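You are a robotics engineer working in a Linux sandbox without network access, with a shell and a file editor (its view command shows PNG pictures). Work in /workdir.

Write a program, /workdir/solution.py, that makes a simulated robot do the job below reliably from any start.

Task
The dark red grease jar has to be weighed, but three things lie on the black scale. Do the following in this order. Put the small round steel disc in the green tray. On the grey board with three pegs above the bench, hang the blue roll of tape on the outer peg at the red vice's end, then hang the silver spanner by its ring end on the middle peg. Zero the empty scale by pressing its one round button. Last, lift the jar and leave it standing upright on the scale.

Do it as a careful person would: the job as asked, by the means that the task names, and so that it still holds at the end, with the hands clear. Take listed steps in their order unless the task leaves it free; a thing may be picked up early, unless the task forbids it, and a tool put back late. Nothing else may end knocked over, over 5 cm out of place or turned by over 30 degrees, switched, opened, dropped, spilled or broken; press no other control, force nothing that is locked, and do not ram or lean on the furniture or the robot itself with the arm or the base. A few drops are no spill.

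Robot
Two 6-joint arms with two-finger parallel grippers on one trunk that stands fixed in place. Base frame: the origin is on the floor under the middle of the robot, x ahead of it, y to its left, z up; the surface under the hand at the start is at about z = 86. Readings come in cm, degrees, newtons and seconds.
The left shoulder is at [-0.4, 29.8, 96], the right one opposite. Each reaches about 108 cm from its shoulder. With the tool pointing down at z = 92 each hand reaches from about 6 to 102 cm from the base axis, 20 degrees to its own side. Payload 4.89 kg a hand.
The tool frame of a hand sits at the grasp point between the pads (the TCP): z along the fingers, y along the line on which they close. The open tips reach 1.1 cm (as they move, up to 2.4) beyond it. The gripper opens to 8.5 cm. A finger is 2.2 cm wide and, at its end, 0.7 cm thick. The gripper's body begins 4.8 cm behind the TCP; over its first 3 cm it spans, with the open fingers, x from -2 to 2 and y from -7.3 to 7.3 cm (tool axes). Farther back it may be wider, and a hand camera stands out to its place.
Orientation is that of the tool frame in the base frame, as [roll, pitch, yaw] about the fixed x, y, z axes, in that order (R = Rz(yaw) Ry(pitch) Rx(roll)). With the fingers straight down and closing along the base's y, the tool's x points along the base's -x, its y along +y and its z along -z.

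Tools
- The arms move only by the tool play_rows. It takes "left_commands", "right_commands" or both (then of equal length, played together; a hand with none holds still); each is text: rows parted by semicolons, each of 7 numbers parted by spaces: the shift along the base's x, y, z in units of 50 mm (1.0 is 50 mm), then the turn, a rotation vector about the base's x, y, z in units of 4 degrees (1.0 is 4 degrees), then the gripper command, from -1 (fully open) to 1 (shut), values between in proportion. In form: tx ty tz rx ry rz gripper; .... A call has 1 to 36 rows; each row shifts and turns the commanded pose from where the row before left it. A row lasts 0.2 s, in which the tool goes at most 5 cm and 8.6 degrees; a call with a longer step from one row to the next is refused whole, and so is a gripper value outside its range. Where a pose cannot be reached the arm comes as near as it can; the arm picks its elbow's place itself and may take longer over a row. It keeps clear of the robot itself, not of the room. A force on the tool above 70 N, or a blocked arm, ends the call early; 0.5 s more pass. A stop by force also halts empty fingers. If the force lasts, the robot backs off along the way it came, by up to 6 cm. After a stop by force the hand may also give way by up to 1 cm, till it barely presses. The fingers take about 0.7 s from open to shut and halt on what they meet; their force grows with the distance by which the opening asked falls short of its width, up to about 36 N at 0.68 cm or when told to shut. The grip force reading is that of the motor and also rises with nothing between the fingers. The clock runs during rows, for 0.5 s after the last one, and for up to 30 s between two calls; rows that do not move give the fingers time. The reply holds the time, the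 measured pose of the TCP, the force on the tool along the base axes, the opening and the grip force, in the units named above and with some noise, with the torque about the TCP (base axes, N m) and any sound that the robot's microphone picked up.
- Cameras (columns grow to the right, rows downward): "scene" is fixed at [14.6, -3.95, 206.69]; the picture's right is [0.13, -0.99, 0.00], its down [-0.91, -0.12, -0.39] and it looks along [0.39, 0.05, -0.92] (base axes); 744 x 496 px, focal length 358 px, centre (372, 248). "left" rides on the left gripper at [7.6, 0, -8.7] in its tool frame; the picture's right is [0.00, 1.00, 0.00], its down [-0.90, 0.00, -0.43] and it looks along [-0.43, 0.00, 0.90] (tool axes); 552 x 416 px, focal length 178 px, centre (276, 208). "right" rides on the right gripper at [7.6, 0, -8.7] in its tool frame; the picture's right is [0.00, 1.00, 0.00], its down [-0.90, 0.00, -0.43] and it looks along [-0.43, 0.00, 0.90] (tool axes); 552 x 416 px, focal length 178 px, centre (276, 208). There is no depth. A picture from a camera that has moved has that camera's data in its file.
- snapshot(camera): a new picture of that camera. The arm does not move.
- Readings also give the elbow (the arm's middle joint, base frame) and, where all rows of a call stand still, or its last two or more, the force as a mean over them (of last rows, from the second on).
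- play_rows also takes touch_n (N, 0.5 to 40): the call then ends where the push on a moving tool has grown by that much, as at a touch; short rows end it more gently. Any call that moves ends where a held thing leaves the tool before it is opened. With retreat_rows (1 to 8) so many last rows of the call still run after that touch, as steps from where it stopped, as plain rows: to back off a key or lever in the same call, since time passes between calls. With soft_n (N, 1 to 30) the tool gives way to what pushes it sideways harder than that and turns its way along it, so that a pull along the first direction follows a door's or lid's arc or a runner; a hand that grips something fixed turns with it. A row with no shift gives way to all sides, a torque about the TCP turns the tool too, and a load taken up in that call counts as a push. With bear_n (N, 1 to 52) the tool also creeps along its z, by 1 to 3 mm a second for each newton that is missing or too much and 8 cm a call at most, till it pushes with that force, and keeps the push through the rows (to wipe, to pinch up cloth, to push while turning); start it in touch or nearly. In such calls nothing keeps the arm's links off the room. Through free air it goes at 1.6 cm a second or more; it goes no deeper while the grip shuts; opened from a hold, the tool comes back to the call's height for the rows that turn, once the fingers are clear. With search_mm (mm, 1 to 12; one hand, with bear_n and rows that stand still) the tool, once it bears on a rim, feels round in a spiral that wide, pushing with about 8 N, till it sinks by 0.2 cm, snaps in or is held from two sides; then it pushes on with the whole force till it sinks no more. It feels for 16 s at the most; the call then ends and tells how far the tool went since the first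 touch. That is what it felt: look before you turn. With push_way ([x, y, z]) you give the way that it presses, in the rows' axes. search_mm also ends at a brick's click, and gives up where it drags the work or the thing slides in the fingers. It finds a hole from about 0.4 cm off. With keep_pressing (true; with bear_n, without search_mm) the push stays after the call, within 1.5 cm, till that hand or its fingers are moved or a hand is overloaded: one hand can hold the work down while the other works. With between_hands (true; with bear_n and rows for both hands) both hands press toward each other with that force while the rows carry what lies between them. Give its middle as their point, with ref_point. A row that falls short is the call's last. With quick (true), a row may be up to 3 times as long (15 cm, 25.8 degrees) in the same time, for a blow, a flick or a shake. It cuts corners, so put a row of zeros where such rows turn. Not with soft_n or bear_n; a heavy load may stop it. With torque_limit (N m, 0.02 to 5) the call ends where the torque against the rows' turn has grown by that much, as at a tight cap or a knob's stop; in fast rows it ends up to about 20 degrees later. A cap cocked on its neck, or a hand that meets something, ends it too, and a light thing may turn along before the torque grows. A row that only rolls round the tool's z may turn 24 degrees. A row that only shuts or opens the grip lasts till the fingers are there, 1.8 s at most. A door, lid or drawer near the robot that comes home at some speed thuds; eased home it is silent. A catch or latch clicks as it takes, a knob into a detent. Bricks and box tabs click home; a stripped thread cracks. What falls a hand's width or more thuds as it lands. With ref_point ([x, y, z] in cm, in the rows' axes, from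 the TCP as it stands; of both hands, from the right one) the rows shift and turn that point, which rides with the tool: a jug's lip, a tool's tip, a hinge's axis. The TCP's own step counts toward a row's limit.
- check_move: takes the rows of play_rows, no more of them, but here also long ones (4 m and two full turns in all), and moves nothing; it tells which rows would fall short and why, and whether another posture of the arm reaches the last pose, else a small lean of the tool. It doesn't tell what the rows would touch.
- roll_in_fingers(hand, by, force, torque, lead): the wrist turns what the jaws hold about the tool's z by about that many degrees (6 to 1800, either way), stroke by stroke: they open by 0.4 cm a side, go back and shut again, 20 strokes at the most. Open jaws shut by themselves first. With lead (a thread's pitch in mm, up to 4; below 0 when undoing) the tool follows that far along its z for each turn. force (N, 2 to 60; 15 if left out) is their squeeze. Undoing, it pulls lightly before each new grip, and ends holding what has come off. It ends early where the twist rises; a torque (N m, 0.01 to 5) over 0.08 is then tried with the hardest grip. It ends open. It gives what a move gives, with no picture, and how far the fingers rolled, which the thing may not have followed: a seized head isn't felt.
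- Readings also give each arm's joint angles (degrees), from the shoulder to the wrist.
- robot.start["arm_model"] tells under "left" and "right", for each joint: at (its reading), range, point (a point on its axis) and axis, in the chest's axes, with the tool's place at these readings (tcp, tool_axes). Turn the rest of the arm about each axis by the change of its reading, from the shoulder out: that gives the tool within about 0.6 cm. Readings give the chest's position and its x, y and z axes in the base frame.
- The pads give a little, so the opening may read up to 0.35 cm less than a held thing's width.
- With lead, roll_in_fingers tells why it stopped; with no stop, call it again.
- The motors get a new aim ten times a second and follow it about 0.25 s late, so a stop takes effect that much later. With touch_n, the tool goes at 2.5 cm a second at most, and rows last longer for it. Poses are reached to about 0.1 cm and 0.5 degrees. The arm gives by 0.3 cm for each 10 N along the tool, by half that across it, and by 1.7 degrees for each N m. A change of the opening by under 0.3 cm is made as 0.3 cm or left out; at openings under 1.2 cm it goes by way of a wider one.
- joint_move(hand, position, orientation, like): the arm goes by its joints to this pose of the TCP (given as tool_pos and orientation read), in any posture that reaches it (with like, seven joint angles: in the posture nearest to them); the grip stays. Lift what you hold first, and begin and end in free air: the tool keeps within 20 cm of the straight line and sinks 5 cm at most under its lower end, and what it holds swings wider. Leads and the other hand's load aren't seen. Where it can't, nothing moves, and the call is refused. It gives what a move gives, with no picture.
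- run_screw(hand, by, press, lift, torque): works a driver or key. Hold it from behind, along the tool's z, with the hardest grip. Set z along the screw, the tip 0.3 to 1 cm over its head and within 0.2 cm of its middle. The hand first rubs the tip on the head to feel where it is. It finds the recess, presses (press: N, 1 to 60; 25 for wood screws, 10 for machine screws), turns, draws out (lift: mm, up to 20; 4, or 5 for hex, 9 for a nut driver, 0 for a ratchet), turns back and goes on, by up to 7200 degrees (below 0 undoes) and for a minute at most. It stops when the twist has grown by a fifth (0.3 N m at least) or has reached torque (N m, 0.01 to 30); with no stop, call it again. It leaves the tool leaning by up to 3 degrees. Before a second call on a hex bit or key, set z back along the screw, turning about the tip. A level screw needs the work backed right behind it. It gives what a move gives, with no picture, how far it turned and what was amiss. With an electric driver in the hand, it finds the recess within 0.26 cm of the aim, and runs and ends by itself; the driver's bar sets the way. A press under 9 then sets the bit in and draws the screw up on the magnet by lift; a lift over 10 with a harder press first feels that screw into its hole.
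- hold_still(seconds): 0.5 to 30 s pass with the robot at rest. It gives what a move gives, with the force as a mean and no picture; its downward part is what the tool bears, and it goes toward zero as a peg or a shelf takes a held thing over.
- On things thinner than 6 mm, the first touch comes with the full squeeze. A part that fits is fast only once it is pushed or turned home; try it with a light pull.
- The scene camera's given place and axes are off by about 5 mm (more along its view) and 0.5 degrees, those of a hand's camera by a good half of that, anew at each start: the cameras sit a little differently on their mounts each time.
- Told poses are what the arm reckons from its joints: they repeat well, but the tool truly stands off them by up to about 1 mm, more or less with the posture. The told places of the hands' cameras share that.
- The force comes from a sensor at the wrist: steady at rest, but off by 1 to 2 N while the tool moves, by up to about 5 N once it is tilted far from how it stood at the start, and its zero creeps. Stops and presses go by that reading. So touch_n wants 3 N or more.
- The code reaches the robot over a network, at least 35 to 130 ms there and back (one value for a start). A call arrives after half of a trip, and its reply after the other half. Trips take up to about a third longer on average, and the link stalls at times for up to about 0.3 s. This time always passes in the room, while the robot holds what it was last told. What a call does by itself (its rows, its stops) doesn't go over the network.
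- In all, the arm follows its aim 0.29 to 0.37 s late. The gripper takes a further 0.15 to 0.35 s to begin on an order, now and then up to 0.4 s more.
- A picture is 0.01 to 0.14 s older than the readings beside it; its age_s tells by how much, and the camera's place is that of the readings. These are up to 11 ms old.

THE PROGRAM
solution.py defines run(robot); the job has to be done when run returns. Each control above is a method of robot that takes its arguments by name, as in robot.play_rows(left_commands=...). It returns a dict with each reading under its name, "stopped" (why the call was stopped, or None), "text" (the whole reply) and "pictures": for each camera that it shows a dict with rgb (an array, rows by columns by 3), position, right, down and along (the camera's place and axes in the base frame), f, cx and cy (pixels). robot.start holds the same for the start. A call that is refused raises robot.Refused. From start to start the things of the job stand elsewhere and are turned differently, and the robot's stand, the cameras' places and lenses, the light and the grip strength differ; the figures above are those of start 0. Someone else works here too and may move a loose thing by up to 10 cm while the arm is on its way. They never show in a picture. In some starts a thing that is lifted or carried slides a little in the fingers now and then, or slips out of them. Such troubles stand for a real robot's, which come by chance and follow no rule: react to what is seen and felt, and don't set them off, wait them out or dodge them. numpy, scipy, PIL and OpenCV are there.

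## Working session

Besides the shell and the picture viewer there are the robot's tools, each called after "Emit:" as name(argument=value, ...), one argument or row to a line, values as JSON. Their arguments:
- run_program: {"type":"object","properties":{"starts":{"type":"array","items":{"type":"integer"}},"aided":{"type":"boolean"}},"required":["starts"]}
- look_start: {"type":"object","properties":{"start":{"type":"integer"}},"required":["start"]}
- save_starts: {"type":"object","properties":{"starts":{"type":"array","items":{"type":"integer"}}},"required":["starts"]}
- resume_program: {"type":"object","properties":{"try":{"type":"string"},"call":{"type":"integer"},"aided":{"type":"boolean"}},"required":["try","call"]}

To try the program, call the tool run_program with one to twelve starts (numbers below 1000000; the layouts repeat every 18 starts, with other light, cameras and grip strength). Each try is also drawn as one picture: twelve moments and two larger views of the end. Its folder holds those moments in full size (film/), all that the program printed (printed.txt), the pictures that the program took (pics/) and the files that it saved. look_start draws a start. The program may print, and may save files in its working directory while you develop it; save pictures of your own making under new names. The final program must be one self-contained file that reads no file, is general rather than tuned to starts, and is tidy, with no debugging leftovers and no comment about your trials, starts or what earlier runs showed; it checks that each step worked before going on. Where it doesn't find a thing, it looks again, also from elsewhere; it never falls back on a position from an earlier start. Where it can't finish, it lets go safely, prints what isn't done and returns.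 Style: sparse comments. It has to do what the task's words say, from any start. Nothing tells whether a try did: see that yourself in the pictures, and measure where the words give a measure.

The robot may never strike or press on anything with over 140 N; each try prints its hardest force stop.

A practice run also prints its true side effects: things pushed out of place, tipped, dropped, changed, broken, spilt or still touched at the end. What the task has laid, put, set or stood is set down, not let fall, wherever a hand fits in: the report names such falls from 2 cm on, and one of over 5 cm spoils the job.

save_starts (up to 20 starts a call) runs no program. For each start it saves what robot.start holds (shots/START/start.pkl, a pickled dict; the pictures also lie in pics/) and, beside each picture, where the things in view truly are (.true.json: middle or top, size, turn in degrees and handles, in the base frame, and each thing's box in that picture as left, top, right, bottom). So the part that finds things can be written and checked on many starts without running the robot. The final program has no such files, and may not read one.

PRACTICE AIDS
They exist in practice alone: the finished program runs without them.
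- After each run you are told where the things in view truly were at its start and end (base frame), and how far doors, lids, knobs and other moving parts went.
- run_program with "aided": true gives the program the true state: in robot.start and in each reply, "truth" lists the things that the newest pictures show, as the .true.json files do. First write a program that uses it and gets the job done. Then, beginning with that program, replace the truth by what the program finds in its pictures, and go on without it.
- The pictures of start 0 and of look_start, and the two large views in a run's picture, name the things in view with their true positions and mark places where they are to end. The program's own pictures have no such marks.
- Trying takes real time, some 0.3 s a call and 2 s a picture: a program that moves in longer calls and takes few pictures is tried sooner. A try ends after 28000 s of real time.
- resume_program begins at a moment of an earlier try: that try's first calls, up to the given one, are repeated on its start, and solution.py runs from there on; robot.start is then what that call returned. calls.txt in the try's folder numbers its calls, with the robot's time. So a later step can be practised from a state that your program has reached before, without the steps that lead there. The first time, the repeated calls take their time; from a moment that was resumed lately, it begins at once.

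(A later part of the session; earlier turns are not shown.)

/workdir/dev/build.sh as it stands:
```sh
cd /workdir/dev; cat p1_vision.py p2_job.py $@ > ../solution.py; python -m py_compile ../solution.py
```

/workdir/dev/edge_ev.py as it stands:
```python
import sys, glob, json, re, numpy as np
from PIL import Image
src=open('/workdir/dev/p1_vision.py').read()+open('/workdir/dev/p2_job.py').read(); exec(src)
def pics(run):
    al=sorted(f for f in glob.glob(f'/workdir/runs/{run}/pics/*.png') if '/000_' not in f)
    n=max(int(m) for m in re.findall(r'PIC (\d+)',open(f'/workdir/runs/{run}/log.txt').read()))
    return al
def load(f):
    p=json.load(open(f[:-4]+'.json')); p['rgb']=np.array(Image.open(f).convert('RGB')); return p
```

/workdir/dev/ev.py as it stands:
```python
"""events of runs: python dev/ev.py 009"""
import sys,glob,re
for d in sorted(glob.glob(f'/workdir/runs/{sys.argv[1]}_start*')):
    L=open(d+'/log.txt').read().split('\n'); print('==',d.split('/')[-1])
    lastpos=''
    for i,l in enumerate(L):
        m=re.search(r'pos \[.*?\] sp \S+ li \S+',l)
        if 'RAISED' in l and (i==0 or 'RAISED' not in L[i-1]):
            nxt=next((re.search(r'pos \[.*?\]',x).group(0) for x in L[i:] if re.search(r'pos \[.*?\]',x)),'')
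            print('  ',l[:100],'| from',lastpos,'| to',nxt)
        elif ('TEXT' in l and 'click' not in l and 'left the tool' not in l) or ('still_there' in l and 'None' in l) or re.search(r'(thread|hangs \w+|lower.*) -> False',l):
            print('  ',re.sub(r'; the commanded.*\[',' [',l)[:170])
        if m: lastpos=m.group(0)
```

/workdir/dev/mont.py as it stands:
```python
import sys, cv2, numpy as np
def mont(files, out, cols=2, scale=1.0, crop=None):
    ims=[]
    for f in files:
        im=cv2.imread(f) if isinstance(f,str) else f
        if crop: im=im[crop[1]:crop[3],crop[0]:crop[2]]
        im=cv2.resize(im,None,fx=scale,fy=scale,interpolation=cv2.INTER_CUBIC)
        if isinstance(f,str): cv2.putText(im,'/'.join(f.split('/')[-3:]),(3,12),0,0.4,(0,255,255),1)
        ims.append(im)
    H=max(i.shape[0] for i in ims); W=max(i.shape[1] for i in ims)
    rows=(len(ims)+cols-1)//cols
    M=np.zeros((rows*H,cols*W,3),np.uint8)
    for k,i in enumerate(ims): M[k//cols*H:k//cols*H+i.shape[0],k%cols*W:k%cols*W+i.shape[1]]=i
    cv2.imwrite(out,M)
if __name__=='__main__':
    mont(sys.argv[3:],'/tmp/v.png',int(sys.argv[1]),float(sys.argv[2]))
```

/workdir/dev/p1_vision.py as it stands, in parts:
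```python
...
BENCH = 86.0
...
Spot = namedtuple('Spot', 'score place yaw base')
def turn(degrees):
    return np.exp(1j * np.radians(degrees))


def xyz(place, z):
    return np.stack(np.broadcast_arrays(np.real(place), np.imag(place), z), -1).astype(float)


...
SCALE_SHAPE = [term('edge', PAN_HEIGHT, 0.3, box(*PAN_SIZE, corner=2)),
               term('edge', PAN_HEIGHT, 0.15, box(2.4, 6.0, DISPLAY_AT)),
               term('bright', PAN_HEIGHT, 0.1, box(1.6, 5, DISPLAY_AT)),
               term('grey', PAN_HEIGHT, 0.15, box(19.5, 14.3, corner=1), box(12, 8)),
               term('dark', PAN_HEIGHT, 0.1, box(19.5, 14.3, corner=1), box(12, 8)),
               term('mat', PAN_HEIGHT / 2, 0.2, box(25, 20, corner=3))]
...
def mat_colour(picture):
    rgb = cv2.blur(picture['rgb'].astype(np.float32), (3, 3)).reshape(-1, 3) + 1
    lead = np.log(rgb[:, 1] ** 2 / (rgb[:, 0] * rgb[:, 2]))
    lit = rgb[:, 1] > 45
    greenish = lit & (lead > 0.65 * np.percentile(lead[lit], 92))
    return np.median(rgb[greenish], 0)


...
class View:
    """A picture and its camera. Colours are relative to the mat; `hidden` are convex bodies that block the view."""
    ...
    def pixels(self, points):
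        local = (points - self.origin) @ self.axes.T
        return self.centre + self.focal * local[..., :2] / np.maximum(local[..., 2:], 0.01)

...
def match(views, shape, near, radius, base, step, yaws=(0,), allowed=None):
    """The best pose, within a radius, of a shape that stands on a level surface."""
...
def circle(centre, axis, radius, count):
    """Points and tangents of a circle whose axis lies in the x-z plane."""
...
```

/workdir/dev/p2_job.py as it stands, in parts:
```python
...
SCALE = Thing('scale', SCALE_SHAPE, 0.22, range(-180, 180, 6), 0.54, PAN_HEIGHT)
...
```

```bash
cd /workdir; python dev/ev.py 032 | grep -v "out of reach" | cut -c1-190; n=$(grep -m1 "RAISED Slip" runs/032_start109/log.txt | awk '{print $1}'); awk -v n=$n '$1>=n-6 && $1<=n' runs/032_start109/log.txt | cut -c1-140; sh dev/build.sh; cp solution.py dev/final_v3.py; awk 'length>120' solution.py; python -m pyflakes solution.py 2>&1 | head
```

```text
== 032_start109
    71 640.1 grasp RAISED Setback('the fingers missed the spanner') | from pos [59.60 -0.50 88.46] sp 53 li 0 | to pos [59.58 -0.53 93.40]
   133 746.0 grasp RAISED Setback('the hand met something over the spanner') | from pos [41.41 -14.17 90.12] sp 16 li 0 | to pos [41.35 -14.15 95.11]
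   402 1210.8 grasp RAISED Setback('the hand met something over the spanner') | from pos [45.55 6.67 90.52] sp -105 li 0 | to pos [45.55 6.62 95.47]
   436 1276.5 grasp RAISED Setback('the hand met something over the spanner') | from pos [46.14 6.44 90.26] sp -102 li -0 | to pos [46.11 6.43 95.29]
   557 1495.6 move RAISED Slip('the spanner slipped out of the fingers') | from pos [47.64 -15.16 88.70] sp 90 li 0 | to pos [47.65 -15.16 91.70]
   623 1597.7 move RAISED Slip('the spanner slipped out of the fingers') | from pos [46.68 -15.50 88.76] sp 91 li 0 | to pos [46.66 -15.50 91.81]
   707 1729.1 move RAISED Slip('the spanner slipped out of the fingers') | from pos [56.29 -13.97 88.45] sp 93 li -0 | to pos [56.28 -13.96 91.44]
551 1485.8 move [47.78 -15.01 93.29] -> False pos [47.76 -14.99 95.71] sp 90 li 0 F [ 0.1 -0.2 -0.6] op 3.20
552 1485.8 PIC 102 right
552 1485.8 still_there spanner -> [0.70 (47.81 -11.39) 269.36 87.80] 
552 1485.8 note spanner [0.70 (47.81 -11.39) 269.36 87.80] -> None 
553 1489.3 move [47.77 -15.19 89.70] t6 -> False pos [47.81 -15.30 92.07] sp 89 li 0 F [-0.2 -1.4 -0.2] op 3.20
554 1489.3 PIC 103 right
554 1489.3 still_there spanner -> [0.68 (47.76 -11.41) 269.25 87.80] 
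554 1489.3 note spanner [0.68 (47.76 -11.41) 269.25 87.80] -> None 
555 1492.5 move [47.71 -15.21 86.35] t6 -> False pos [47.64 -15.16 88.70] sp 89 li 0 F [ 0.5 -0.2 -0.2] op 3.20
556 1494.1 set_opening 0 -> None pos [47.64 -15.16 88.70] sp 90 li 0 F [ 0.8  0.2 -0.1] op 1.25
556 1494.1 grasp right spanner -> None 
557 1495.6 TEXT stopped in row 4 (right hand): the held thing left the tool; the commanded pose is now the measured one []
557 1495.6 HELD spanner [-4.16 -0.09 3.70] op 0.0
557 1495.6 move RAISED Slip('the spanner slipped out of the fingers')
python3.13: No module named pyflakes
```

Emit:
run_program(
  starts=[200,201,202,203,204,205,206,207,208,209,210,211],
  aided=false,
)

```text
start 200: the program ran to its end; ended at 290 s after 178 calls; force stops 0; side effects: none; picture: runs/033_start200/film.png
truly, at the start (base frame, cm): steel setting disc middle [27.1, -12.9, 88.3], turned 27.0 degrees; green pass tray middle [61.1, -10.7, 87.5], turned 78.0 degrees; insulating tape middle [27.2, -5.3, 88.7], turned -27.0 degrees; right peg top [93.0, -12.0, 132.3], turned -90.0 degrees; spanner middle [36.8, -10.0, 88.2], turned -90.0 degrees; middle peg top [93.0, 4.0, 132.3], turned -90.0 degrees; parts scale tare button middle [21.9, -15.5, 87.9], slid to -0.0 (shut 0.0, open 0.2); grease jar middle [48.6, 11.1, 93.5], turned 132.0 degrees; parts scale pan top [32.3, -10.0, 87.8], turned -90.0 degrees
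truly, at the end (base frame, cm): steel setting disc middle [61.0, -10.6, 86.9], turned 116.0 degrees; green pass tray middle [61.1, -10.7, 87.5], turned 78.0 degrees; insulating tape middle [92.4, -12.0, 130.6], turned 93.0 degrees; right peg top [93.0, -12.0, 132.3], turned -90.0 degrees; spanner middle [91.7, 3.8, 124.1], turned -130.0 degrees; middle peg top [93.0, 4.0, 132.3], turned -90.0 degrees; parts scale tare button middle [21.9, -15.5, 87.9], slid to -0.0 (shut 0.0, open 0.2); grease jar middle [32.2, -10.0, 95.3], turned 132.0 degrees; parts scale pan top [32.3, -10.0, 87.8], turned -90.0 degrees
truly, parts that move: parts scale tare button slides from 0 (shut) to 2 (open) mm: -0 at the start, -0 to 1.6 on the way, -0 at the end; gauge plunger slides from 0 (shut) to 40 (open) mm: -0 at the start, -0 to -0 on the way, -0 at the end; hand valve lever turns from -20 (shut) to 20 (open) degrees: -20 at the start, -20 to -20 on the way, -20 at the end; throttle knob turns from -90 (shut) to 90 (open) degrees: 90 at the start, 90 to 90 on the way, 90 at the end; test cylinder rod slides from 0 (shut) to 60 (open) mm: 0 at the start, 0 to 0 on the way, 0 at the end; vice jaw slides from 0 (shut) to 80 (open) mm: -0 at the start, -0 to -0 on the way, -0 at the end; vice screw bar turns from 0 (shut) to 200 (open) degrees: -0 at the start, -0 to -0 on the way, -0 at the end
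Done.

start 201: the program ran to its end; ended at 285 s after 178 calls; force stops 0; side effects: none; picture: runs/033_start201/film.png
truly, at the start (base frame, cm): steel setting disc middle [38.0, -9.7, 88.3], turned 10.0 degrees; green pass tray middle [73.1, -18.9, 87.5], turned 77.0 degrees; insulating tape middle [32.4, -0.9, 88.7], turned 85.0 degrees; right peg top [93.0, -12.0, 132.3], turned -90.0 degrees; spanner middle [44.3, -4.5, 88.2], turned -90.0 degrees; middle peg top [93.0, 4.0, 132.3], turned -90.0 degrees; parts scale tare button middle [29.4, -10.0, 87.9], slid to -0.0 (shut 0.0, open 0.2); grease jar middle [35.6, 17.8, 93.5], turned 76.0 degrees; parts scale pan top [39.8, -4.5, 87.8], turned -90.0 degrees
truly, at the end (base frame, cm): steel setting disc middle [72.9, -18.7, 86.9], turned -39.0 degrees; green pass tray middle [73.1, -18.9, 87.5], turned 77.0 degrees; insulating tape middle [92.5, -12.0, 130.6], turned -90.0 degrees; right peg top [93.0, -12.0, 132.3], turned -90.0 degrees; spanner middle [91.7, 4.0, 124.1], turned 156.0 degrees; middle peg top [93.0, 4.0, 132.3], turned -90.0 degrees; parts scale tare button middle [29.4, -10.0, 87.9], slid to -0.0 (shut 0.0, open 0.2); grease jar middle [39.6, -4.2, 95.3], turned 76.0 degrees; parts scale pan top [39.8, -4.5, 87.8], turned -90.0 degrees
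truly, parts that move: parts scale tare button slides from 0 (shut) to 2 (open) mm: -0 at the start, -0 to 1.7 on the way, -0 at the end; gauge plunger slides from 0 (shut) to 40 (open) mm: -0 at the start, -0 to -0 on the way, -0 at the end; hand valve lever turns from -20 (shut) to 20 (open) degrees: -20 at the start, -20 to -20 on the way, -20 at the end; throttle knob turns from -90 (shut) to 90 (open) degrees: 90 at the start, 90 to 90 on the way, 90 at the end; test cylinder rod slides from 0 (shut) to 60 (open) mm: 0 at the start, 0 to 0 on the way, 0 at the end; red air valve lever turns from 90 (shut) to 0 (open) degrees: 0 at the start, 0 to 0 on the way, 0 at the end; vice jaw slides from 0 (shut) to 80 (open) mm: -0 at the start, -0 to -0 on the way, -0 at the end; vice screw bar turns from 0 (shut) to 200 (open) degrees: -0 at the start, -0 to -0 on the way, -0 at the end
Done.

start 202: the program ran to its end; ended at 300 s after 191 calls; force stops 0; side effects: none; picture: runs/033_start202/film.png
truly, at the start (base frame, cm): steel setting disc middle [38.5, -13.5, 88.3], turned -2.0 degrees; green pass tray middle [83.3, -20.1, 87.5], turned -103.0 degrees; insulating tape middle [38.2, -4.3, 88.7], turned -8.0 degrees; right peg top [93.0, -12.0, 132.3], turned -90.0 degrees; spanner middle [48.0, -10.0, 88.2], turned -90.0 degrees; middle peg top [93.0, 4.0, 132.3], turned -90.0 degrees; parts scale tare button middle [33.1, -15.5, 87.9], slid to -0.0 (shut 0.0, open 0.2); grease jar middle [37.9, 7.5, 93.5], turned 0.0 degrees; parts scale pan top [43.5, -10.0, 87.8], turned -90.0 degrees
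truly, at the end (base frame, cm): steel setting disc middle [82.5, -20.0, 86.9], turned 15.0 degrees; green pass tray middle [83.3, -20.1, 87.5], turned -103.0 degrees; insulating tape middle [92.5, -12.0, 130.6], turned 94.0 degrees; right peg top [93.0, -12.0, 132.3], turned -90.0 degrees; spanner middle [91.7, 4.0, 124.1], turned 157.0 degrees; middle peg top [93.0, 4.0, 132.3], turned -90.0 degrees; parts scale tare button middle [33.1, -15.5, 87.9], slid to -0.0 (shut 0.0, open 0.2); grease jar middle [43.3, -9.8, 95.3], turned 1.0 degrees; parts scale pan top [43.5, -10.0, 87.8], turned -90.0 degrees
truly, parts that move: parts scale tare button slides from 0 (shut) to 2 (open) mm: -0 at the start, -0 to 1.4 on the way, -0 at the end; gauge plunger slides from 0 (shut) to 40 (open) mm: -0 at the start, -0 to -0 on the way, -0 at the end; hand valve lever turns from -20 (shut) to 20 (open) degrees: -20 at the start, -20 to -20 on the way, -20 at the end; throttle knob turns from -90 (shut) to 90 (open) degrees: 90 at the start, 90 to 90 on the way, 90 at the end; test cylinder rod slides from 0 (shut) to 60 (open) mm: 0 at the start, 0 to 0 on the way, 0 at the end; vice jaw slides from 0 (shut) to 80 (open) mm: -0 at the start, -0 to -0 on the way, -0 at the end; vice screw bar turns from 0 (shut) to 200 (open) degrees: -0 at the start, -0 to -0 on the way, -0 at the end
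Trying again: the tape does not lie as expected.
Done.

start 203: the program ran to its end; ended at 309 s after 197 calls; force stops 0; side effects: none; picture: runs/033_start203/film.png
truly, at the start (base frame, cm): steel setting disc middle [30.7, -19.4, 88.3], turned -22.0 degrees; green pass tray middle [62.8, -17.0, 87.5], turned -108.0 degrees; insulating tape middle [29.3, -10.7, 88.7], turned 95.0 degrees; right peg top [98.0, -17.0, 132.3], turned -90.0 degrees; spanner middle [42.6, -13.5, 88.2], turned 75.0 degrees; middle peg top [98.0, -1.0, 132.3], turned -90.0 degrees; parts scale tare button middle [26.7, -20.5, 87.9], slid to -0.0 (shut 0.0, open 0.2); grease jar middle [52.5, 5.5, 93.5], turned -28.0 degrees; parts scale pan top [37.1, -15.0, 87.8], turned -90.0 degrees
truly, at the end (base frame, cm): steel setting disc middle [62.6, -17.1, 86.9], turned 17.0 degrees; green pass tray middle [62.8, -17.0, 87.5], turned -108.0 degrees; insulating tape middle [97.4, -17.0, 130.6], turned -91.0 degrees; right peg top [98.0, -17.0, 132.3], turned -90.0 degrees; spanner middle [96.4, -0.9, 124.1], turned 154.0 degrees; middle peg top [98.0, -1.0, 132.3], turned -90.0 degrees; parts scale tare button middle [26.7, -20.5, 87.9], slid to -0.0 (shut 0.0, open 0.2); grease jar middle [37.0, -15.1, 95.3], turned -29.0 degrees; parts scale pan top [37.1, -15.0, 87.8], turned -90.0 degrees
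truly, parts that move: parts scale tare button slides from 0 (shut) to 2 (open) mm: -0 at the start, -0 to 1.3 on the way, -0 at the end; gauge plunger slides from 0 (shut) to 40 (open) mm: -0 at the start, -0 to -0 on the way, -0 at the end; hand valve lever turns from -20 (shut) to 20 (open) degrees: -20 at the start, -20 to -20 on the way, -20 at the end; throttle knob turns from -90 (shut) to 90 (open) degrees: 90 at the start, 90 to 90 on the way, 90 at the end; test cylinder rod slides from 0 (shut) to 60 (open) mm: 0 at the start, 0 to 0 on the way, 0 at the end; red air valve lever turns from 90 (shut) to 0 (open) degrees: 0 at the start, 0 to 0 on the way, 0 at the end; vice jaw slides from 0 (shut) to 80 (open) mm: -0 at the start, -0 to -0 on the way, -0 at the end; vice screw bar turns from 0 (shut) to 200 (open) degrees: -0 at the start, -0 to -0 on the way, -0 at the end
Trying again: the jar slipped out of the fingers.
Done.

start 204: the program ran to its end; ended at 299 s after 178 calls; force stops 0; side effects: none; picture: runs/033_start204/film.png
truly, at the start (base frame, cm): steel setting disc middle [32.6, -16.1, 88.3], turned 34.0 degrees; green pass tray middle [63.6, -13.5, 87.5], turned -8.0 degrees; insulating tape middle [30.9, -8.6, 88.7], turned -19.0 degrees; right peg top [93.0, -12.0, 132.3], turned -90.0 degrees; spanner middle [38.9, -10.0, 88.2], turned -90.0 degrees; middle peg top [93.0, 4.0, 132.3], turned -90.0 degrees; parts scale tare button middle [24.0, -15.5, 87.9], slid to -0.0 (shut 0.0, open 0.2); grease jar middle [53.6, 7.7, 93.5], turned 0.0 degrees; parts scale pan top [34.4, -10.0, 87.8], turned -90.0 degrees
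truly, at the end (base frame, cm): steel setting disc middle [63.8, -13.7, 86.9], turned 23.0 degrees; green pass tray middle [63.6, -13.5, 87.5], turned -8.0 degrees; insulating tape middle [92.4, -12.0, 130.6], turned 92.0 degrees; right peg top [93.0, -12.0, 132.3], turned -90.0 degrees; spanner middle [91.4, 3.8, 124.1], turned -127.0 degrees; middle peg top [93.0, 4.0, 132.3], turned -90.0 degrees; parts scale tare button middle [24.0, -15.5, 87.9], slid to -0.0 (shut 0.0, open 0.2); grease jar middle [34.5, -10.0, 95.3], turned 0.0 degrees; parts scale pan top [34.4, -10.0, 87.8], turned -90.0 degrees
truly, parts that move: parts scale tare button slides from 0 (shut) to 2 (open) mm: -0 at the start, -0 to 1.2 on the way, -0 at the end; gauge plunger slides from 0 (shut) to 40 (open) mm: -0 at the start, -0 to -0 on the way, -0 at the end; hand valve lever turns from -20 (shut) to 20 (open) degrees: -20 at the start, -20 to -20 on the way, -20 at the end; throttle knob turns from -90 (shut) to 90 (open) degrees: 90 at the start, 90 to 90 on the way, 90 at the end; test cylinder rod slides from 0 (shut) to 60 (open) mm: 0 at the start, 0 to 0 on the way, 0 at the end; red air valve lever turns from 90 (shut) to 0 (open) degrees: 0 at the start, 0 to 0 on the way, 0 at the end; vice jaw slides from 0 (shut) to 80 (open) mm: -0 at the start, -0 to -0 on the way, -0 at the end; vice screw bar turns from 0 (shut) to 200 (open) degrees: -0 at the start, -0 to -0 on the way, -0 at the end
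Done.

start 205: the program ran to its end; ended at 294 s after 182 calls; force stops 0; side effects: none; picture: runs/033_start205/film.png
truly, at the start (base frame, cm): steel setting disc middle [31.4, -17.8, 88.3], turned -159.0 degrees; green pass tray middle [57.4, -17.4, 87.5], turned 133.0 degrees; insulating tape middle [30.6, -11.0, 88.7], turned -90.0 degrees; right peg top [93.0, -17.0, 132.3], turned -90.0 degrees; spanner middle [39.1, -16.5, 88.2], turned 103.0 degrees; middle peg top [93.0, -1.0, 132.3], turned -90.0 degrees; parts scale tare button middle [23.7, -20.5, 87.9], slid to -0.0 (shut 0.0, open 0.2); grease jar middle [37.0, 1.0, 93.5], turned 82.0 degrees; parts scale pan top [34.1, -15.0, 87.8], turned -90.0 degrees
truly, at the end (base frame, cm): steel setting disc middle [57.3, -17.5, 86.9], turned -20.0 degrees; green pass tray middle [57.4, -17.4, 87.5], turned 133.0 degrees; insulating tape middle [92.5, -17.0, 130.6], turned 90.0 degrees; right peg top [93.0, -17.0, 132.3], turned -90.0 degrees; spanner middle [91.5, -0.9, 124.1], turned 151.0 degrees; middle peg top [93.0, -1.0, 132.3], turned -90.0 degrees; parts scale tare button middle [23.7, -20.5, 87.9], slid to -0.0 (shut 0.0, open 0.2); grease jar middle [34.1, -14.9, 95.3], turned 83.0 degrees; parts scale pan top [34.1, -15.0, 87.8], turned -90.0 degrees
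truly, parts that move: parts scale tare button slides from 0 (shut) to 2 (open) mm: -0 at the start, -0 to 1.6 on the way, -0 at the end; gauge plunger slides from 0 (shut) to 40 (open) mm: -0 at the start, -0 to -0 on the way, -0 at the end; hand valve lever turns from -20 (shut) to 20 (open) degrees: -20 at the start, -20 to -20 on the way, -20 at the end; throttle knob turns from -90 (shut) to 90 (open) degrees: 90 at the start, 90 to 90 on the way, 90 at the end; test cylinder rod slides from 0 (shut) to 60 (open) mm: 0 at the start, 0 to 0 on the way, 0 at the end; vice jaw slides from 0 (shut) to 80 (open) mm: -0 at the start, -0 to -0 on the way, -0 at the end; vice screw bar turns from 0 (shut) to 200 (open) degrees: -0 at the start, -0 to -0 on the way, -0 at the end
Done.

start 206: the program ran to its end; ended at 408 s after 255 calls; force stops 0; side effects: none; picture: runs/033_start206/film.png
truly, at the start (base frame, cm): steel setting disc middle [54.9, -14.1, 88.3], turned -12.0 degrees; green pass tray middle [92.5, -11.8, 87.5], turned -110.0 degrees; insulating tape middle [52.5, -4.3, 88.7], turned -16.0 degrees; right peg top [98.0, -12.0, 132.3], turned -90.0 degrees; spanner middle [64.1, -10.0, 88.2], turned -90.0 degrees; middle peg top [98.0, 4.0, 132.3], turned -90.0 degrees; parts scale tare button middle [49.2, -15.5, 87.9], slid to -0.0 (shut 0.0, open 0.2); grease jar middle [51.1, 15.2, 93.5], turned -14.0 degrees; parts scale pan top [59.6, -10.0, 87.8], turned -90.0 degrees
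truly, at the end (base frame, cm): steel setting disc middle [91.9, -11.8, 86.9], turned -16.0 degrees; green pass tray middle [92.5, -11.8, 87.5], turned -110.0 degrees; insulating tape middle [97.5, -12.1, 130.6], turned -88.0 degrees; right peg top [98.0, -12.0, 132.3], turned -90.0 degrees; spanner middle [96.1, 4.0, 124.1], turned 171.0 degrees; middle peg top [98.0, 4.0, 132.3], turned -90.0 degrees; parts scale tare button middle [49.2, -15.5, 87.9], slid to -0.0 (shut 0.0, open 0.2); grease jar middle [59.3, -9.9, 95.3], turned -14.0 degrees; parts scale pan top [59.6, -10.0, 87.8], turned -90.0 degrees
truly, parts that move: parts scale tare button slides from 0 (shut) to 2 (open) mm: -0 at the start, -0 to 1.5 on the way, -0 at the end; gauge plunger slides from 0 (shut) to 40 (open) mm: -0 at the start, -0 to -0 on the way, -0 at the end; hand valve lever turns from -20 (shut) to 20 (open) degrees: -20 at the start, -20 to -20 on the way, -20 at the end; throttle knob turns from -90 (shut) to 90 (open) degrees: 90 at the start, 90 to 90 on the way, 90 at the end; test cylinder rod slides from 0 (shut) to 60 (open) mm: 0 at the start, 0 to 0 on the way, 0 at the end; vice jaw slides from 0 (shut) to 80 (open) mm: -0 at the start, -0 to -0 on the way, -0 at the end; vice screw bar turns from 0 (shut) to 200 (open) degrees: -0 at the start, -0 to -0 on the way, -0 at the end
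Trying again: the disc slipped out of the fingers.
Trying again: the tape slipped out of the fingers.
Trying again: the spanner slipped out of the fingers.
Trying again: the jar slipped out of the fingers.
Done.

start 207: the program ran to its end; ended at 283 s after 180 calls; force stops 0; side effects: none; picture: runs/033_start207/film.png
truly, at the start (base frame, cm): steel setting disc middle [42.1, -19.3, 88.3], turned 91.0 degrees; green pass tray middle [73.9, -20.2, 87.5], turned -125.0 degrees; insulating tape middle [37.6, -10.1, 88.7], turned -22.0 degrees; right peg top [98.0, -12.0, 132.3], turned -90.0 degrees; spanner middle [49.3, -13.7, 88.2], turned -90.0 degrees; middle peg top [98.0, 4.0, 132.3], turned -90.0 degrees; parts scale tare button middle [34.4, -19.2, 87.9], slid to -0.0 (shut 0.0, open 0.2); grease jar middle [34.5, 3.4, 93.5], turned -152.0 degrees; parts scale pan top [44.8, -13.7, 87.8], turned -90.0 degrees
truly, at the end (base frame, cm): steel setting disc middle [74.0, -20.4, 86.9], turned 91.0 degrees; green pass tray middle [73.9, -20.2, 87.5], turned -125.0 degrees; insulating tape middle [97.5, -12.0, 130.6], turned 91.0 degrees; right peg top [98.0, -12.0, 132.3], turned -90.0 degrees; spanner middle [96.4, 3.8, 124.1], turned -127.0 degrees; middle peg top [98.0, 4.0, 132.3], turned -90.0 degrees; parts scale tare button middle [34.4, -19.2, 87.9], slid to -0.0 (shut 0.0, open 0.2); grease jar middle [44.6, -13.9, 95.3], turned -153.0 degrees; parts scale pan top [44.8, -13.7, 87.8], turned -90.0 degrees
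truly, parts that move: parts scale tare button slides from 0 (shut) to 2 (open) mm: -0 at the start, -0 to 1.2 on the way, -0 at the end; gauge plunger slides from 0 (shut) to 40 (open) mm: -0 at the start, -0 to -0 on the way, -0 at the end; hand valve lever turns from -20 (shut) to 20 (open) degrees: -20 at the start, -20 to -20 on the way, -20 at the end; throttle knob turns from -90 (shut) to 90 (open) degrees: 90 at the start, 90 to 90 on the way, 90 at the end; test cylinder rod slides from 0 (shut) to 60 (open) mm: 0 at the start, 0 to 0 on the way, 0 at the end; red air valve lever turns from 90 (shut) to 0 (open) degrees: 0 at the start, 0 to 0 on the way, 0 at the end; vice jaw slides from 0 (shut) to 80 (open) mm: -0 at the start, -0 to -0 on the way, -0 at the end; vice screw bar turns from 0 (shut) to 200 (open) degrees: -0 at the start, -0 to -0 on the way, -0 at the end
Done.

start 208: the program ran to its end; ended at 323 s after 204 calls; force stops 0; side effects: none; picture: runs/033_start208/film.png
truly, at the start (base frame, cm): steel setting disc middle [41.1, -14.8, 88.3], turned 57.0 degrees; green pass tray middle [86.4, -20.6, 87.5], turned 0.0 degrees; insulating tape middle [42.7, -6.8, 88.7], turned -60.0 degrees; right peg top [98.0, -12.0, 132.3], turned -90.0 degrees; spanner middle [53.4, -10.0, 88.2], turned -90.0 degrees; middle peg top [98.0, 4.0, 132.3], turned -90.0 degrees; grease jar middle [45.2, 32.9, 93.5], turned -68.0 degrees; parts scale pan top [48.9, -10.0, 87.8], turned -90.0 degrees
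truly, at the end (base frame, cm): steel setting disc middle [85.5, -21.0, 86.9], turned 16.0 degrees; green pass tray middle [86.4, -20.6, 87.5], turned 0.0 degrees; insulating tape middle [97.6, -12.0, 130.6], turned 91.0 degrees; right peg top [98.0, -12.0, 132.3], turned -90.0 degrees; spanner middle [96.2, 4.0, 124.1], turned 157.0 degrees; middle peg top [98.0, 4.0, 132.3], turned -90.0 degrees; parts scale tare button middle [38.5, -15.5, 87.9], slid to -0.0 (shut 0.0, open 0.2); grease jar middle [48.6, -10.4, 95.3], turned -68.0 degrees
truly, parts that move: gauge plunger slides from 0 (shut) to 40 (open) mm: -0 at the start, -0 to -0 on the way, -0 at the end; hand valve lever turns from -20 (shut) to 20 (open) degrees: -20 at the start, -20 to -20 on the way, -20 at the end; throttle knob turns from -90 (shut) to 90 (open) degrees: 90 at the start, 90 to 90 on the way, 90 at the end; test cylinder rod slides from 0 (shut) to 60 (open) mm: 0 at the start, 0 to 0 on the way, 0 at the end; red air valve lever turns from 90 (shut) to 0 (open) degrees: 0 at the start, 0 to 0 on the way, 0 at the end; vice jaw slides from 0 (shut) to 80 (open) mm: -0 at the start, -0 to -0 on the way, -0 at the end; vice screw bar turns from 0 (shut) to 200 (open) degrees: -0 at the start, -0 to -0 on the way, -0 at the end; parts scale tare button slides from 0 (shut) to 2 (open) mm: -0 at the start, -0 to 1.4 on the way, -0 at the end
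Trying again: the disc slipped out of the fingers.
Done.

start 209: the program ran to its end; ended at 280 s after 184 calls; force stops 0; side effects: none; picture: runs/033_start209/film.png
truly, at the start (base frame, cm): steel setting disc middle [45.4, -13.4, 88.3], turned -73.0 degrees; green pass tray middle [84.2, -8.7, 87.5], turned 12.0 degrees; insulating tape middle [46.4, -4.0, 88.7], turned -7.0 degrees; right peg top [93.0, -12.0, 132.3], turned -90.0 degrees; spanner middle [57.8, -10.0, 88.2], turned -90.0 degrees; middle peg top [93.0, 4.0, 132.3], turned -90.0 degrees; parts scale tare button middle [42.9, -15.5, 87.9], slid to -0.0 (shut 0.0, open 0.2); grease jar middle [37.1, 8.0, 93.5], turned 8.0 degrees; parts scale pan top [53.3, -10.0, 87.8], turned -90.0 degrees
truly, at the end (base frame, cm): steel setting disc middle [84.1, -8.4, 86.9], turned -82.0 degrees; green pass tray middle [84.2, -8.7, 87.5], turned 12.0 degrees; insulating tape middle [92.6, -12.1, 130.6], turned 93.0 degrees; right peg top [93.0, -12.0, 132.3], turned -90.0 degrees; spanner middle [91.5, 4.0, 124.1], turned 165.0 degrees; middle peg top [93.0, 4.0, 132.3], turned -90.0 degrees; parts scale tare button middle [42.9, -15.5, 87.9], slid to -0.0 (shut 0.0, open 0.2); grease jar middle [53.0, -9.6, 95.3], turned 8.0 degrees; parts scale pan top [53.3, -10.0, 87.8], turned -90.0 degrees
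truly, parts that move: parts scale tare button slides from 0 (shut) to 2 (open) mm: -0 at the start, -0 to 1.3 on the way, -0 at the end; gauge plunger slides from 0 (shut) to 40 (open) mm: -0 at the start, -0 to -0 on the way, -0 at the end; hand valve lever turns from -20 (shut) to 20 (open) degrees: -20 at the start, -20 to -20 on the way, -20 at the end; throttle knob turns from -90 (shut) to 90 (open) degrees: 90 at the start, 90 to 90 on the way, 90 at the end; test cylinder rod slides from 0 (shut) to 60 (open) mm: 0 at the start, 0 to 0 on the way, 0 at the end; vice jaw slides from 0 (shut) to 80 (open) mm: -0 at the start, -0 to -0 on the way, -0 at the end; vice screw bar turns from 0 (shut) to 200 (open) degrees: -0 at the start, -0 to -0 on the way, -0 at the end
Done.

start 210: the program ran to its end; ended at 298 s after 182 calls; force stops 0; side effects: none; picture: runs/033_start210/film.png
truly, at the start (base frame, cm): steel setting disc middle [30.5, -16.8, 88.3], turned -14.0 degrees; green pass tray middle [45.4, -32.9, 87.5], turned -90.0 degrees; insulating tape middle [32.3, -6.2, 88.7], turned -96.0 degrees; right peg top [98.0, -12.0, 132.3], turned -90.0 degrees; spanner middle [45.2, -9.7, 88.2], turned -99.0 degrees; middle peg top [98.0, 4.0, 132.3], turned -90.0 degrees; parts scale tare button middle [27.8, -15.5, 87.9], slid to -0.0 (shut 0.0, open 0.2); grease jar middle [31.8, 18.5, 93.5], turned 86.0 degrees; parts scale pan top [38.2, -10.0, 87.8], turned -90.0 degrees; blue rag middle [59.9, -34.4, 86.3], its own corners [[54.0, -29.5, 86.1], [53.9, -30.0, 86.3], [54.1, -30.1, 86.5], [54.4, -29.6, 86.6]], 27% lying open; parts scale middle [36.4, -10.0, 86.9], turned -90.0 degrees; gauge plunger middle [75.0,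 1.0, 98.5], slid to -0.0 (shut 0.0, open 4.0)
truly, at the end (base frame, cm): steel setting disc middle [45.5, -32.9, 86.9], turned -55.0 degrees; green pass tray middle [45.4, -32.9, 87.5], turned -90.0 degrees; insulating tape middle [97.5, -12.0, 130.6], turned 90.0 degrees; right peg top [98.0, -12.0, 132.3], turned -90.0 degrees; spanner middle [96.4, 3.8, 124.1], turned -128.0 degrees; middle peg top [98.0, 4.0, 132.3], turned -90.0 degrees; parts scale tare button middle [27.8, -15.5, 87.9], slid to -0.0 (shut 0.0, open 0.2); grease jar middle [38.1, -9.8, 95.3], turned 86.0 degrees; parts scale pan top [38.2, -10.0, 87.8], turned -90.0 degrees
truly, parts that move: parts scale tare button slides from 0 (shut) to 2 (open) mm: -0 at the start, -0 to 1.6 on the way, -0 at the end; gauge plunger slides from 0 (shut) to 40 (open) mm: -0 at the start, -0 to -0 on the way, -0 at the end; hand valve lever turns from -20 (shut) to 20 (open) degrees: -20 at the start, -20 to -20 on the way, -20 at the end; throttle knob turns from -90 (shut) to 90 (open) degrees: 90 at the start, 90 to 90 on the way, 90 at the end; test cylinder rod slides from 0 (shut) to 60 (open) mm: 0 at the start, 0 to 0 on the way, 0 at the end; vice jaw slides from 0 (shut) to 80 (open) mm: -0 at the start, -0 to -0 on the way, -0 at the end; vice screw bar turns from 0 (shut) to 200 (open) degrees: -0 at the start, -0 to -0 on the way, -0 at the end
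Done.

start 211: the program ran to its end; ended at 584 s after 412 calls; force stops 0; side effects: none; picture: runs/033_start211/film.png
truly, at the start (base frame, cm): steel setting disc middle [43.5, -20.6, 88.3], turned 71.0 degrees; green pass tray middle [70.6, -16.4, 87.5], turned 159.0 degrees; insulating tape middle [41.8, -9.8, 88.7], turned 173.0 degrees; right peg top [93.0, -17.0, 132.3], turned -90.0 degrees; spanner middle [52.9, -13.4, 88.2], turned 110.0 degrees; middle peg top [93.0, -1.0, 132.3], turned -90.0 degrees; parts scale tare button middle [37.2, -20.5, 87.9], slid to -0.0 (shut 0.0, open 0.2); grease jar middle [44.2, 17.3, 93.5], turned -2.0 degrees; parts scale pan top [47.6, -15.0, 87.8], turned -90.0 degrees
truly, at the end (base frame, cm): steel setting disc middle [70.4, -16.4, 86.9], turned 114.0 degrees; green pass tray middle [70.6, -16.4, 87.5], turned 159.0 degrees; insulating tape middle [92.5, -17.0, 130.6], turned -88.0 degrees; right peg top [93.0, -17.0, 132.3], turned -90.0 degrees; spanner middle [45.3, -20.5, 88.0], turned 92.0 degrees; middle peg top [93.0, -1.0, 132.3], turned -90.0 degrees; grease jar middle [44.2, 17.3, 93.5], turned -2.0 degrees; parts scale pan top [47.6, -15.0, 87.8], turned -90.0 degrees
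truly, parts that move: parts scale tare button slides from 0 (shut) to 2 (open) mm: -0 at the start, -0 to -0 on the way, -0 at the end; gauge plunger slides from 0 (shut) to 40 (open) mm: -0 at the start, -0 to -0 on the way, -0 at the end; hand valve lever turns from -20 (shut) to 20 (open) degrees: -20 at the start, -20 to -20 on the way, -20 at the end; throttle knob turns from -90 (shut) to 90 (open) degrees: 90 at the start, 90 to 90 on the way, 90 at the end; test cylinder rod slides from 0 (shut) to 60 (open) mm: 0 at the start, 0 to 0 on the way, 0 at the end; vice jaw slides from 0 (shut) to 80 (open) mm: -0 at the start, -0 to -0 on the way, -0 at the end; vice screw bar turns from 0 (shut) to 200 (open) degrees: -0 at the start, -0 to -0 on the way, -0 at the end
Trying again: the spanner does not lie as expected.
Trying again: the spanner slipped out of the fingers.
Trying again: the hand met something over the spanner.
Trying again: the hand met something over the spanner.
Trying again: the hand met something over the spanner.
Trying again: the hand met something over the spanner.
Trying again: the hand met something over the spanner.
Trying again: the hand met something over the spanner.
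Trying again: the hand met something over the spanner.
Trying again: the hand met something over the spanner.
Trying again: the hand met something over the spanner.
Trying again: the hand met something over the spanner.
Giving up: it went wrong 12 times. Not done: hang the spanner on the middle peg; zero the scale; stand the jar on the scale.
```

```bash
cd /workdir; ls runs/033_start211/pics | grep png | tr '\n' ' '; python - <<'E'
import sys,glob,os,json; sys.path.insert(0,'/workdir/dev')
from mont import mont
al=sorted(glob.glob('/workdir/runs/033_start211/pics/*right.png'))
for f in al[-40:]: print(os.path.basename(f), json.load(open(f[:-4]+'.json'))['position'])
mont(al[-6:],'/tmp/a.png',3,1)
E
```

```text
000_left.png 000_right.png 000_scene.png 005_right.png 007_right.png 011_right.png 014_right.png 017_right.png 021_right.png 024_right.png 027_right.png 031_right.png 034_right.png 035_scene.png 040_right.png 042_right.png 052_right.png 059_right.png 062_right.png 063_scene.png 068_right.png 070_right.png 082_right.png 085_right.png 098_right.png 103_right.png 109_right.png 110_scene.png 114_right.png 117_right.png 121_right.png 125_right.png 126_scene.png 129_right.png 132_right.png 145_right.png 148_right.png 149_scene.png 152_right.png 154_right.png 169_right.png 171_right.png 177_right.png 180_right.png 181_scene.png 184_right.png 186_right.png 200_right.png 203_right.png 208_right.png 211_right.png 212_scene.png 215_right.png 217_right.png 231_right.png 233_right.png 239_right.png 242_right.png 243_scene.png 246_right.png 248_right.png 262_right.png 264_right.png 270_right.png 273_right.png 274_scene.png 277_right.png 279_right.png 293_right.png 295_right.png 300_right.png 304_right.png 305_scene.png 308_right.png 310_right.png 324_right.png 326_right.png 331_right.png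 334_right.png 335_scene.png 338_right.png 340_right.png 354_right.png 356_right.png 361_right.png 364_right.png 365_scene.png 368_right.png 370_right.png 383_right.png 386_right.png 391_right.png 394_right.png 395_scene.png 398_right.png 400_right.png 413_right.png 415_right.png 421_right.png 424_right.png 425_scene.png 428_right.png 430_right.png 443_right.png 445_right.png 246_right.png [45.39, -27.96, 104.18]
248_right.png [45.02, -28.46, 100.66]
262_right.png [45.51, -32.35, 104.35]
264_right.png [45.16, -32.24, 100.76]
270_right.png [45.24, -14.04, 117.98]
273_right.png [44.9, -20.6, 111.93]
277_right.png [45.37, -27.85, 104.22]
279_right.png [44.99, -28.48, 100.66]
293_right.png [45.4, -32.29, 104.42]
295_right.png [45.0, -32.18, 100.79]
300_right.png [45.18, -14.19, 117.98]
304_right.png [44.73, -20.55, 111.98]
308_right.png [45.24, -27.98, 104.23]
310_right.png [44.99, -28.45, 100.65]
324_right.png [45.6, -32.34, 104.41]
326_right.png [45.11, -32.14, 100.76]
331_right.png [45.08, -14.18, 117.95]
334_right.png [44.86, -20.62, 112.0]
338_right.png [45.45, -27.9, 104.21]
340_right.png [44.97, -28.4, 100.64]
354_right.png [45.43, -32.29, 104.5]
356_right.png [44.98, -32.26, 100.84]
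361_right.png [45.17, -14.19, 118.06]
364_right.png [44.84, -20.73, 111.96]
368_right.png [45.23, -28.1, 104.25]
370_right.png [44.93, -28.6, 100.71]
383_right.png [45.45, -32.33, 104.38]
386_right.png [45.21, -31.96, 100.82]
391_right.png [45.26, -14.16, 117.96]
394_right.png [44.82, -20.52, 111.91]
398_right.png [45.34, -27.91, 104.23]
400_right.png [45.03, -28.44, 100.66]
413_right.png [45.57, -32.33, 104.38]
415_right.png [44.95, -32.09, 100.82]
421_right.png [45.15, -14.08, 118.0]
424_right.png [44.81, -20.5, 111.96]
428_right.png [45.05, -27.87, 104.19]
430_right.png [45.0, -28.47, 100.72]
443_right.png [45.54, -32.35, 104.39]
445_right.png [45.19, -31.97, 100.9]
```

View /tmp/a.png

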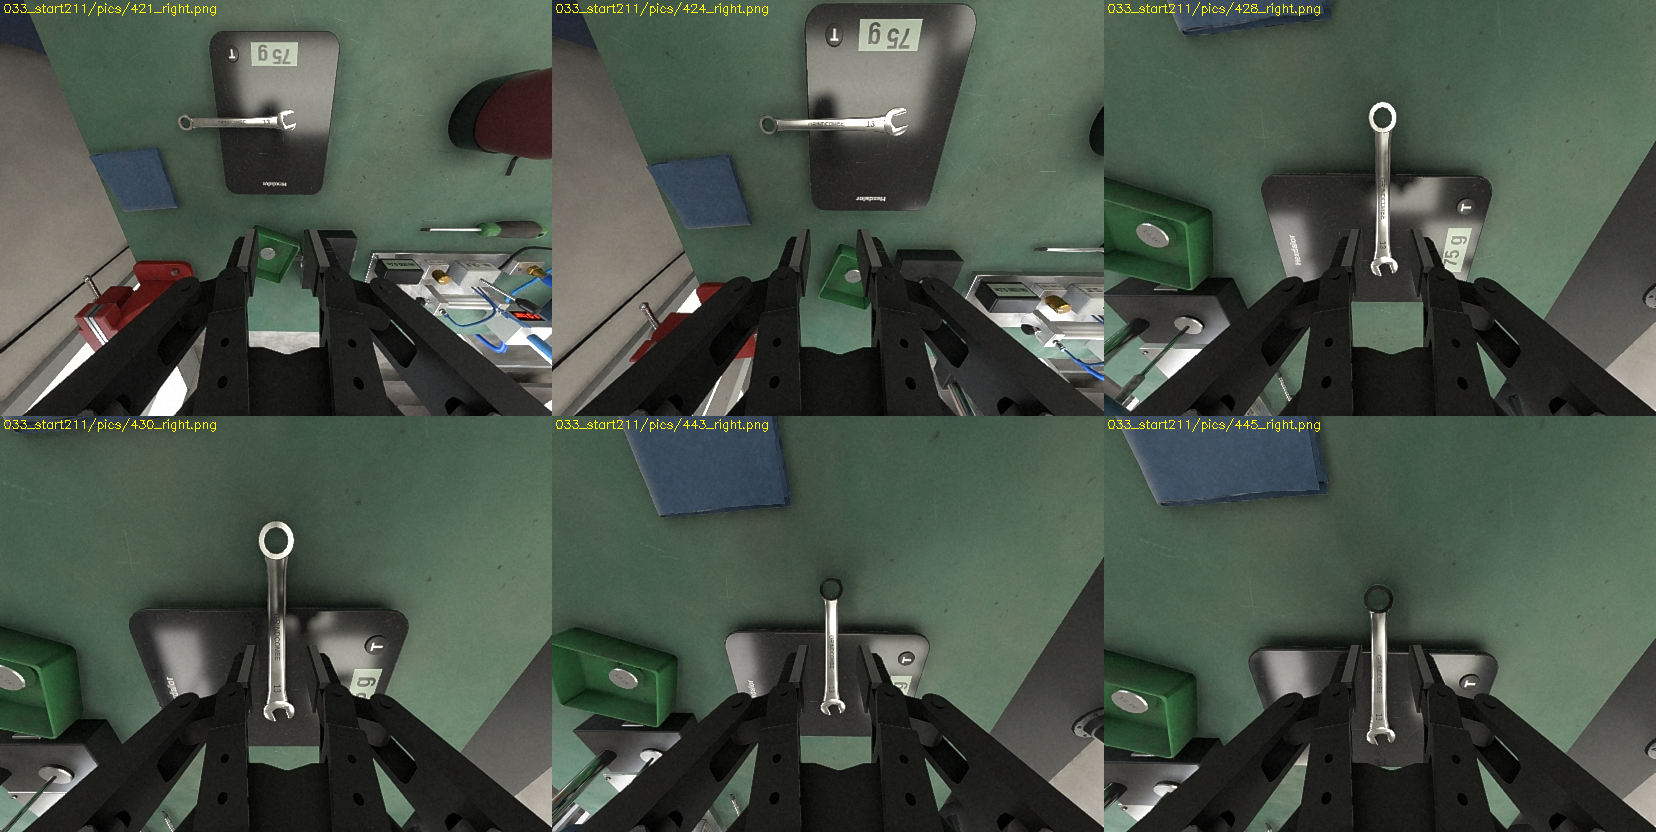

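```bash
cd /workdir; cat > /tmp/e4.py <<'E'
import sys,os; sys.path.insert(0,'/workdir/dev')
from edge_ev import *
d='/workdir/runs/033_start211/pics/'
mat=mat_colour(load(d+'000_right.png')); ims=[]
for n in ('031','121','177','208','239','270','421'):
    p=load(d+n+'_right.png'); v=View(p,mat)
    s=match([v],SCALE_SHAPE,45.8-15j,15,BENCH,0.22,SCALE.yaws); print(n,p['position'],'%.2f (%.2f %.2f) %.1f'%(s.score,s.place.real,s.place.imag,s.yaw))
    if n in ('031','421'):
        im=cv2.resize(p['rgb'],None,fx=4,fy=4,interpolation=cv2.INTER_CUBIC)
        for sp,col in ((s,(255,0,0)),(Spot(0,45.8-15j,0,86),(0,255,255))):
            for t in SCALE_SHAPE[:2]:
                for r,c in v.pixels(xyz(sp.place+t.points*turn(sp.yaw),BENCH+t.height)): cv2.circle(im,(int(c*4+2),int(r*4+2)),2,col,-1)
        ims.append(im[50:850,650:1450])
Image.fromarray(np.hstack(ims)).save('/tmp/a.png')
E
python /tmp/e4.py
```

```text
031 [45.44, -14.4, 117.9] 0.68 (45.17 -14.81) -1.2
121 [45.12, -14.82, 117.89] 0.70 (45.16 -14.15) 0.7
177 [45.15, -14.17, 117.96] 0.70 (45.18 -14.18) 0.6
208 [45.26, -14.21, 118.07] 0.69 (45.17 -14.17) 0.6
239 [45.18, -14.06, 117.93] 0.70 (45.16 -14.13) 0.9
270 [45.24, -14.04, 117.98] 0.69 (45.13 -14.18) 0.5
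421 [45.15, -14.08, 118.0] 0.69 (45.17 -14.16) 0.7
```

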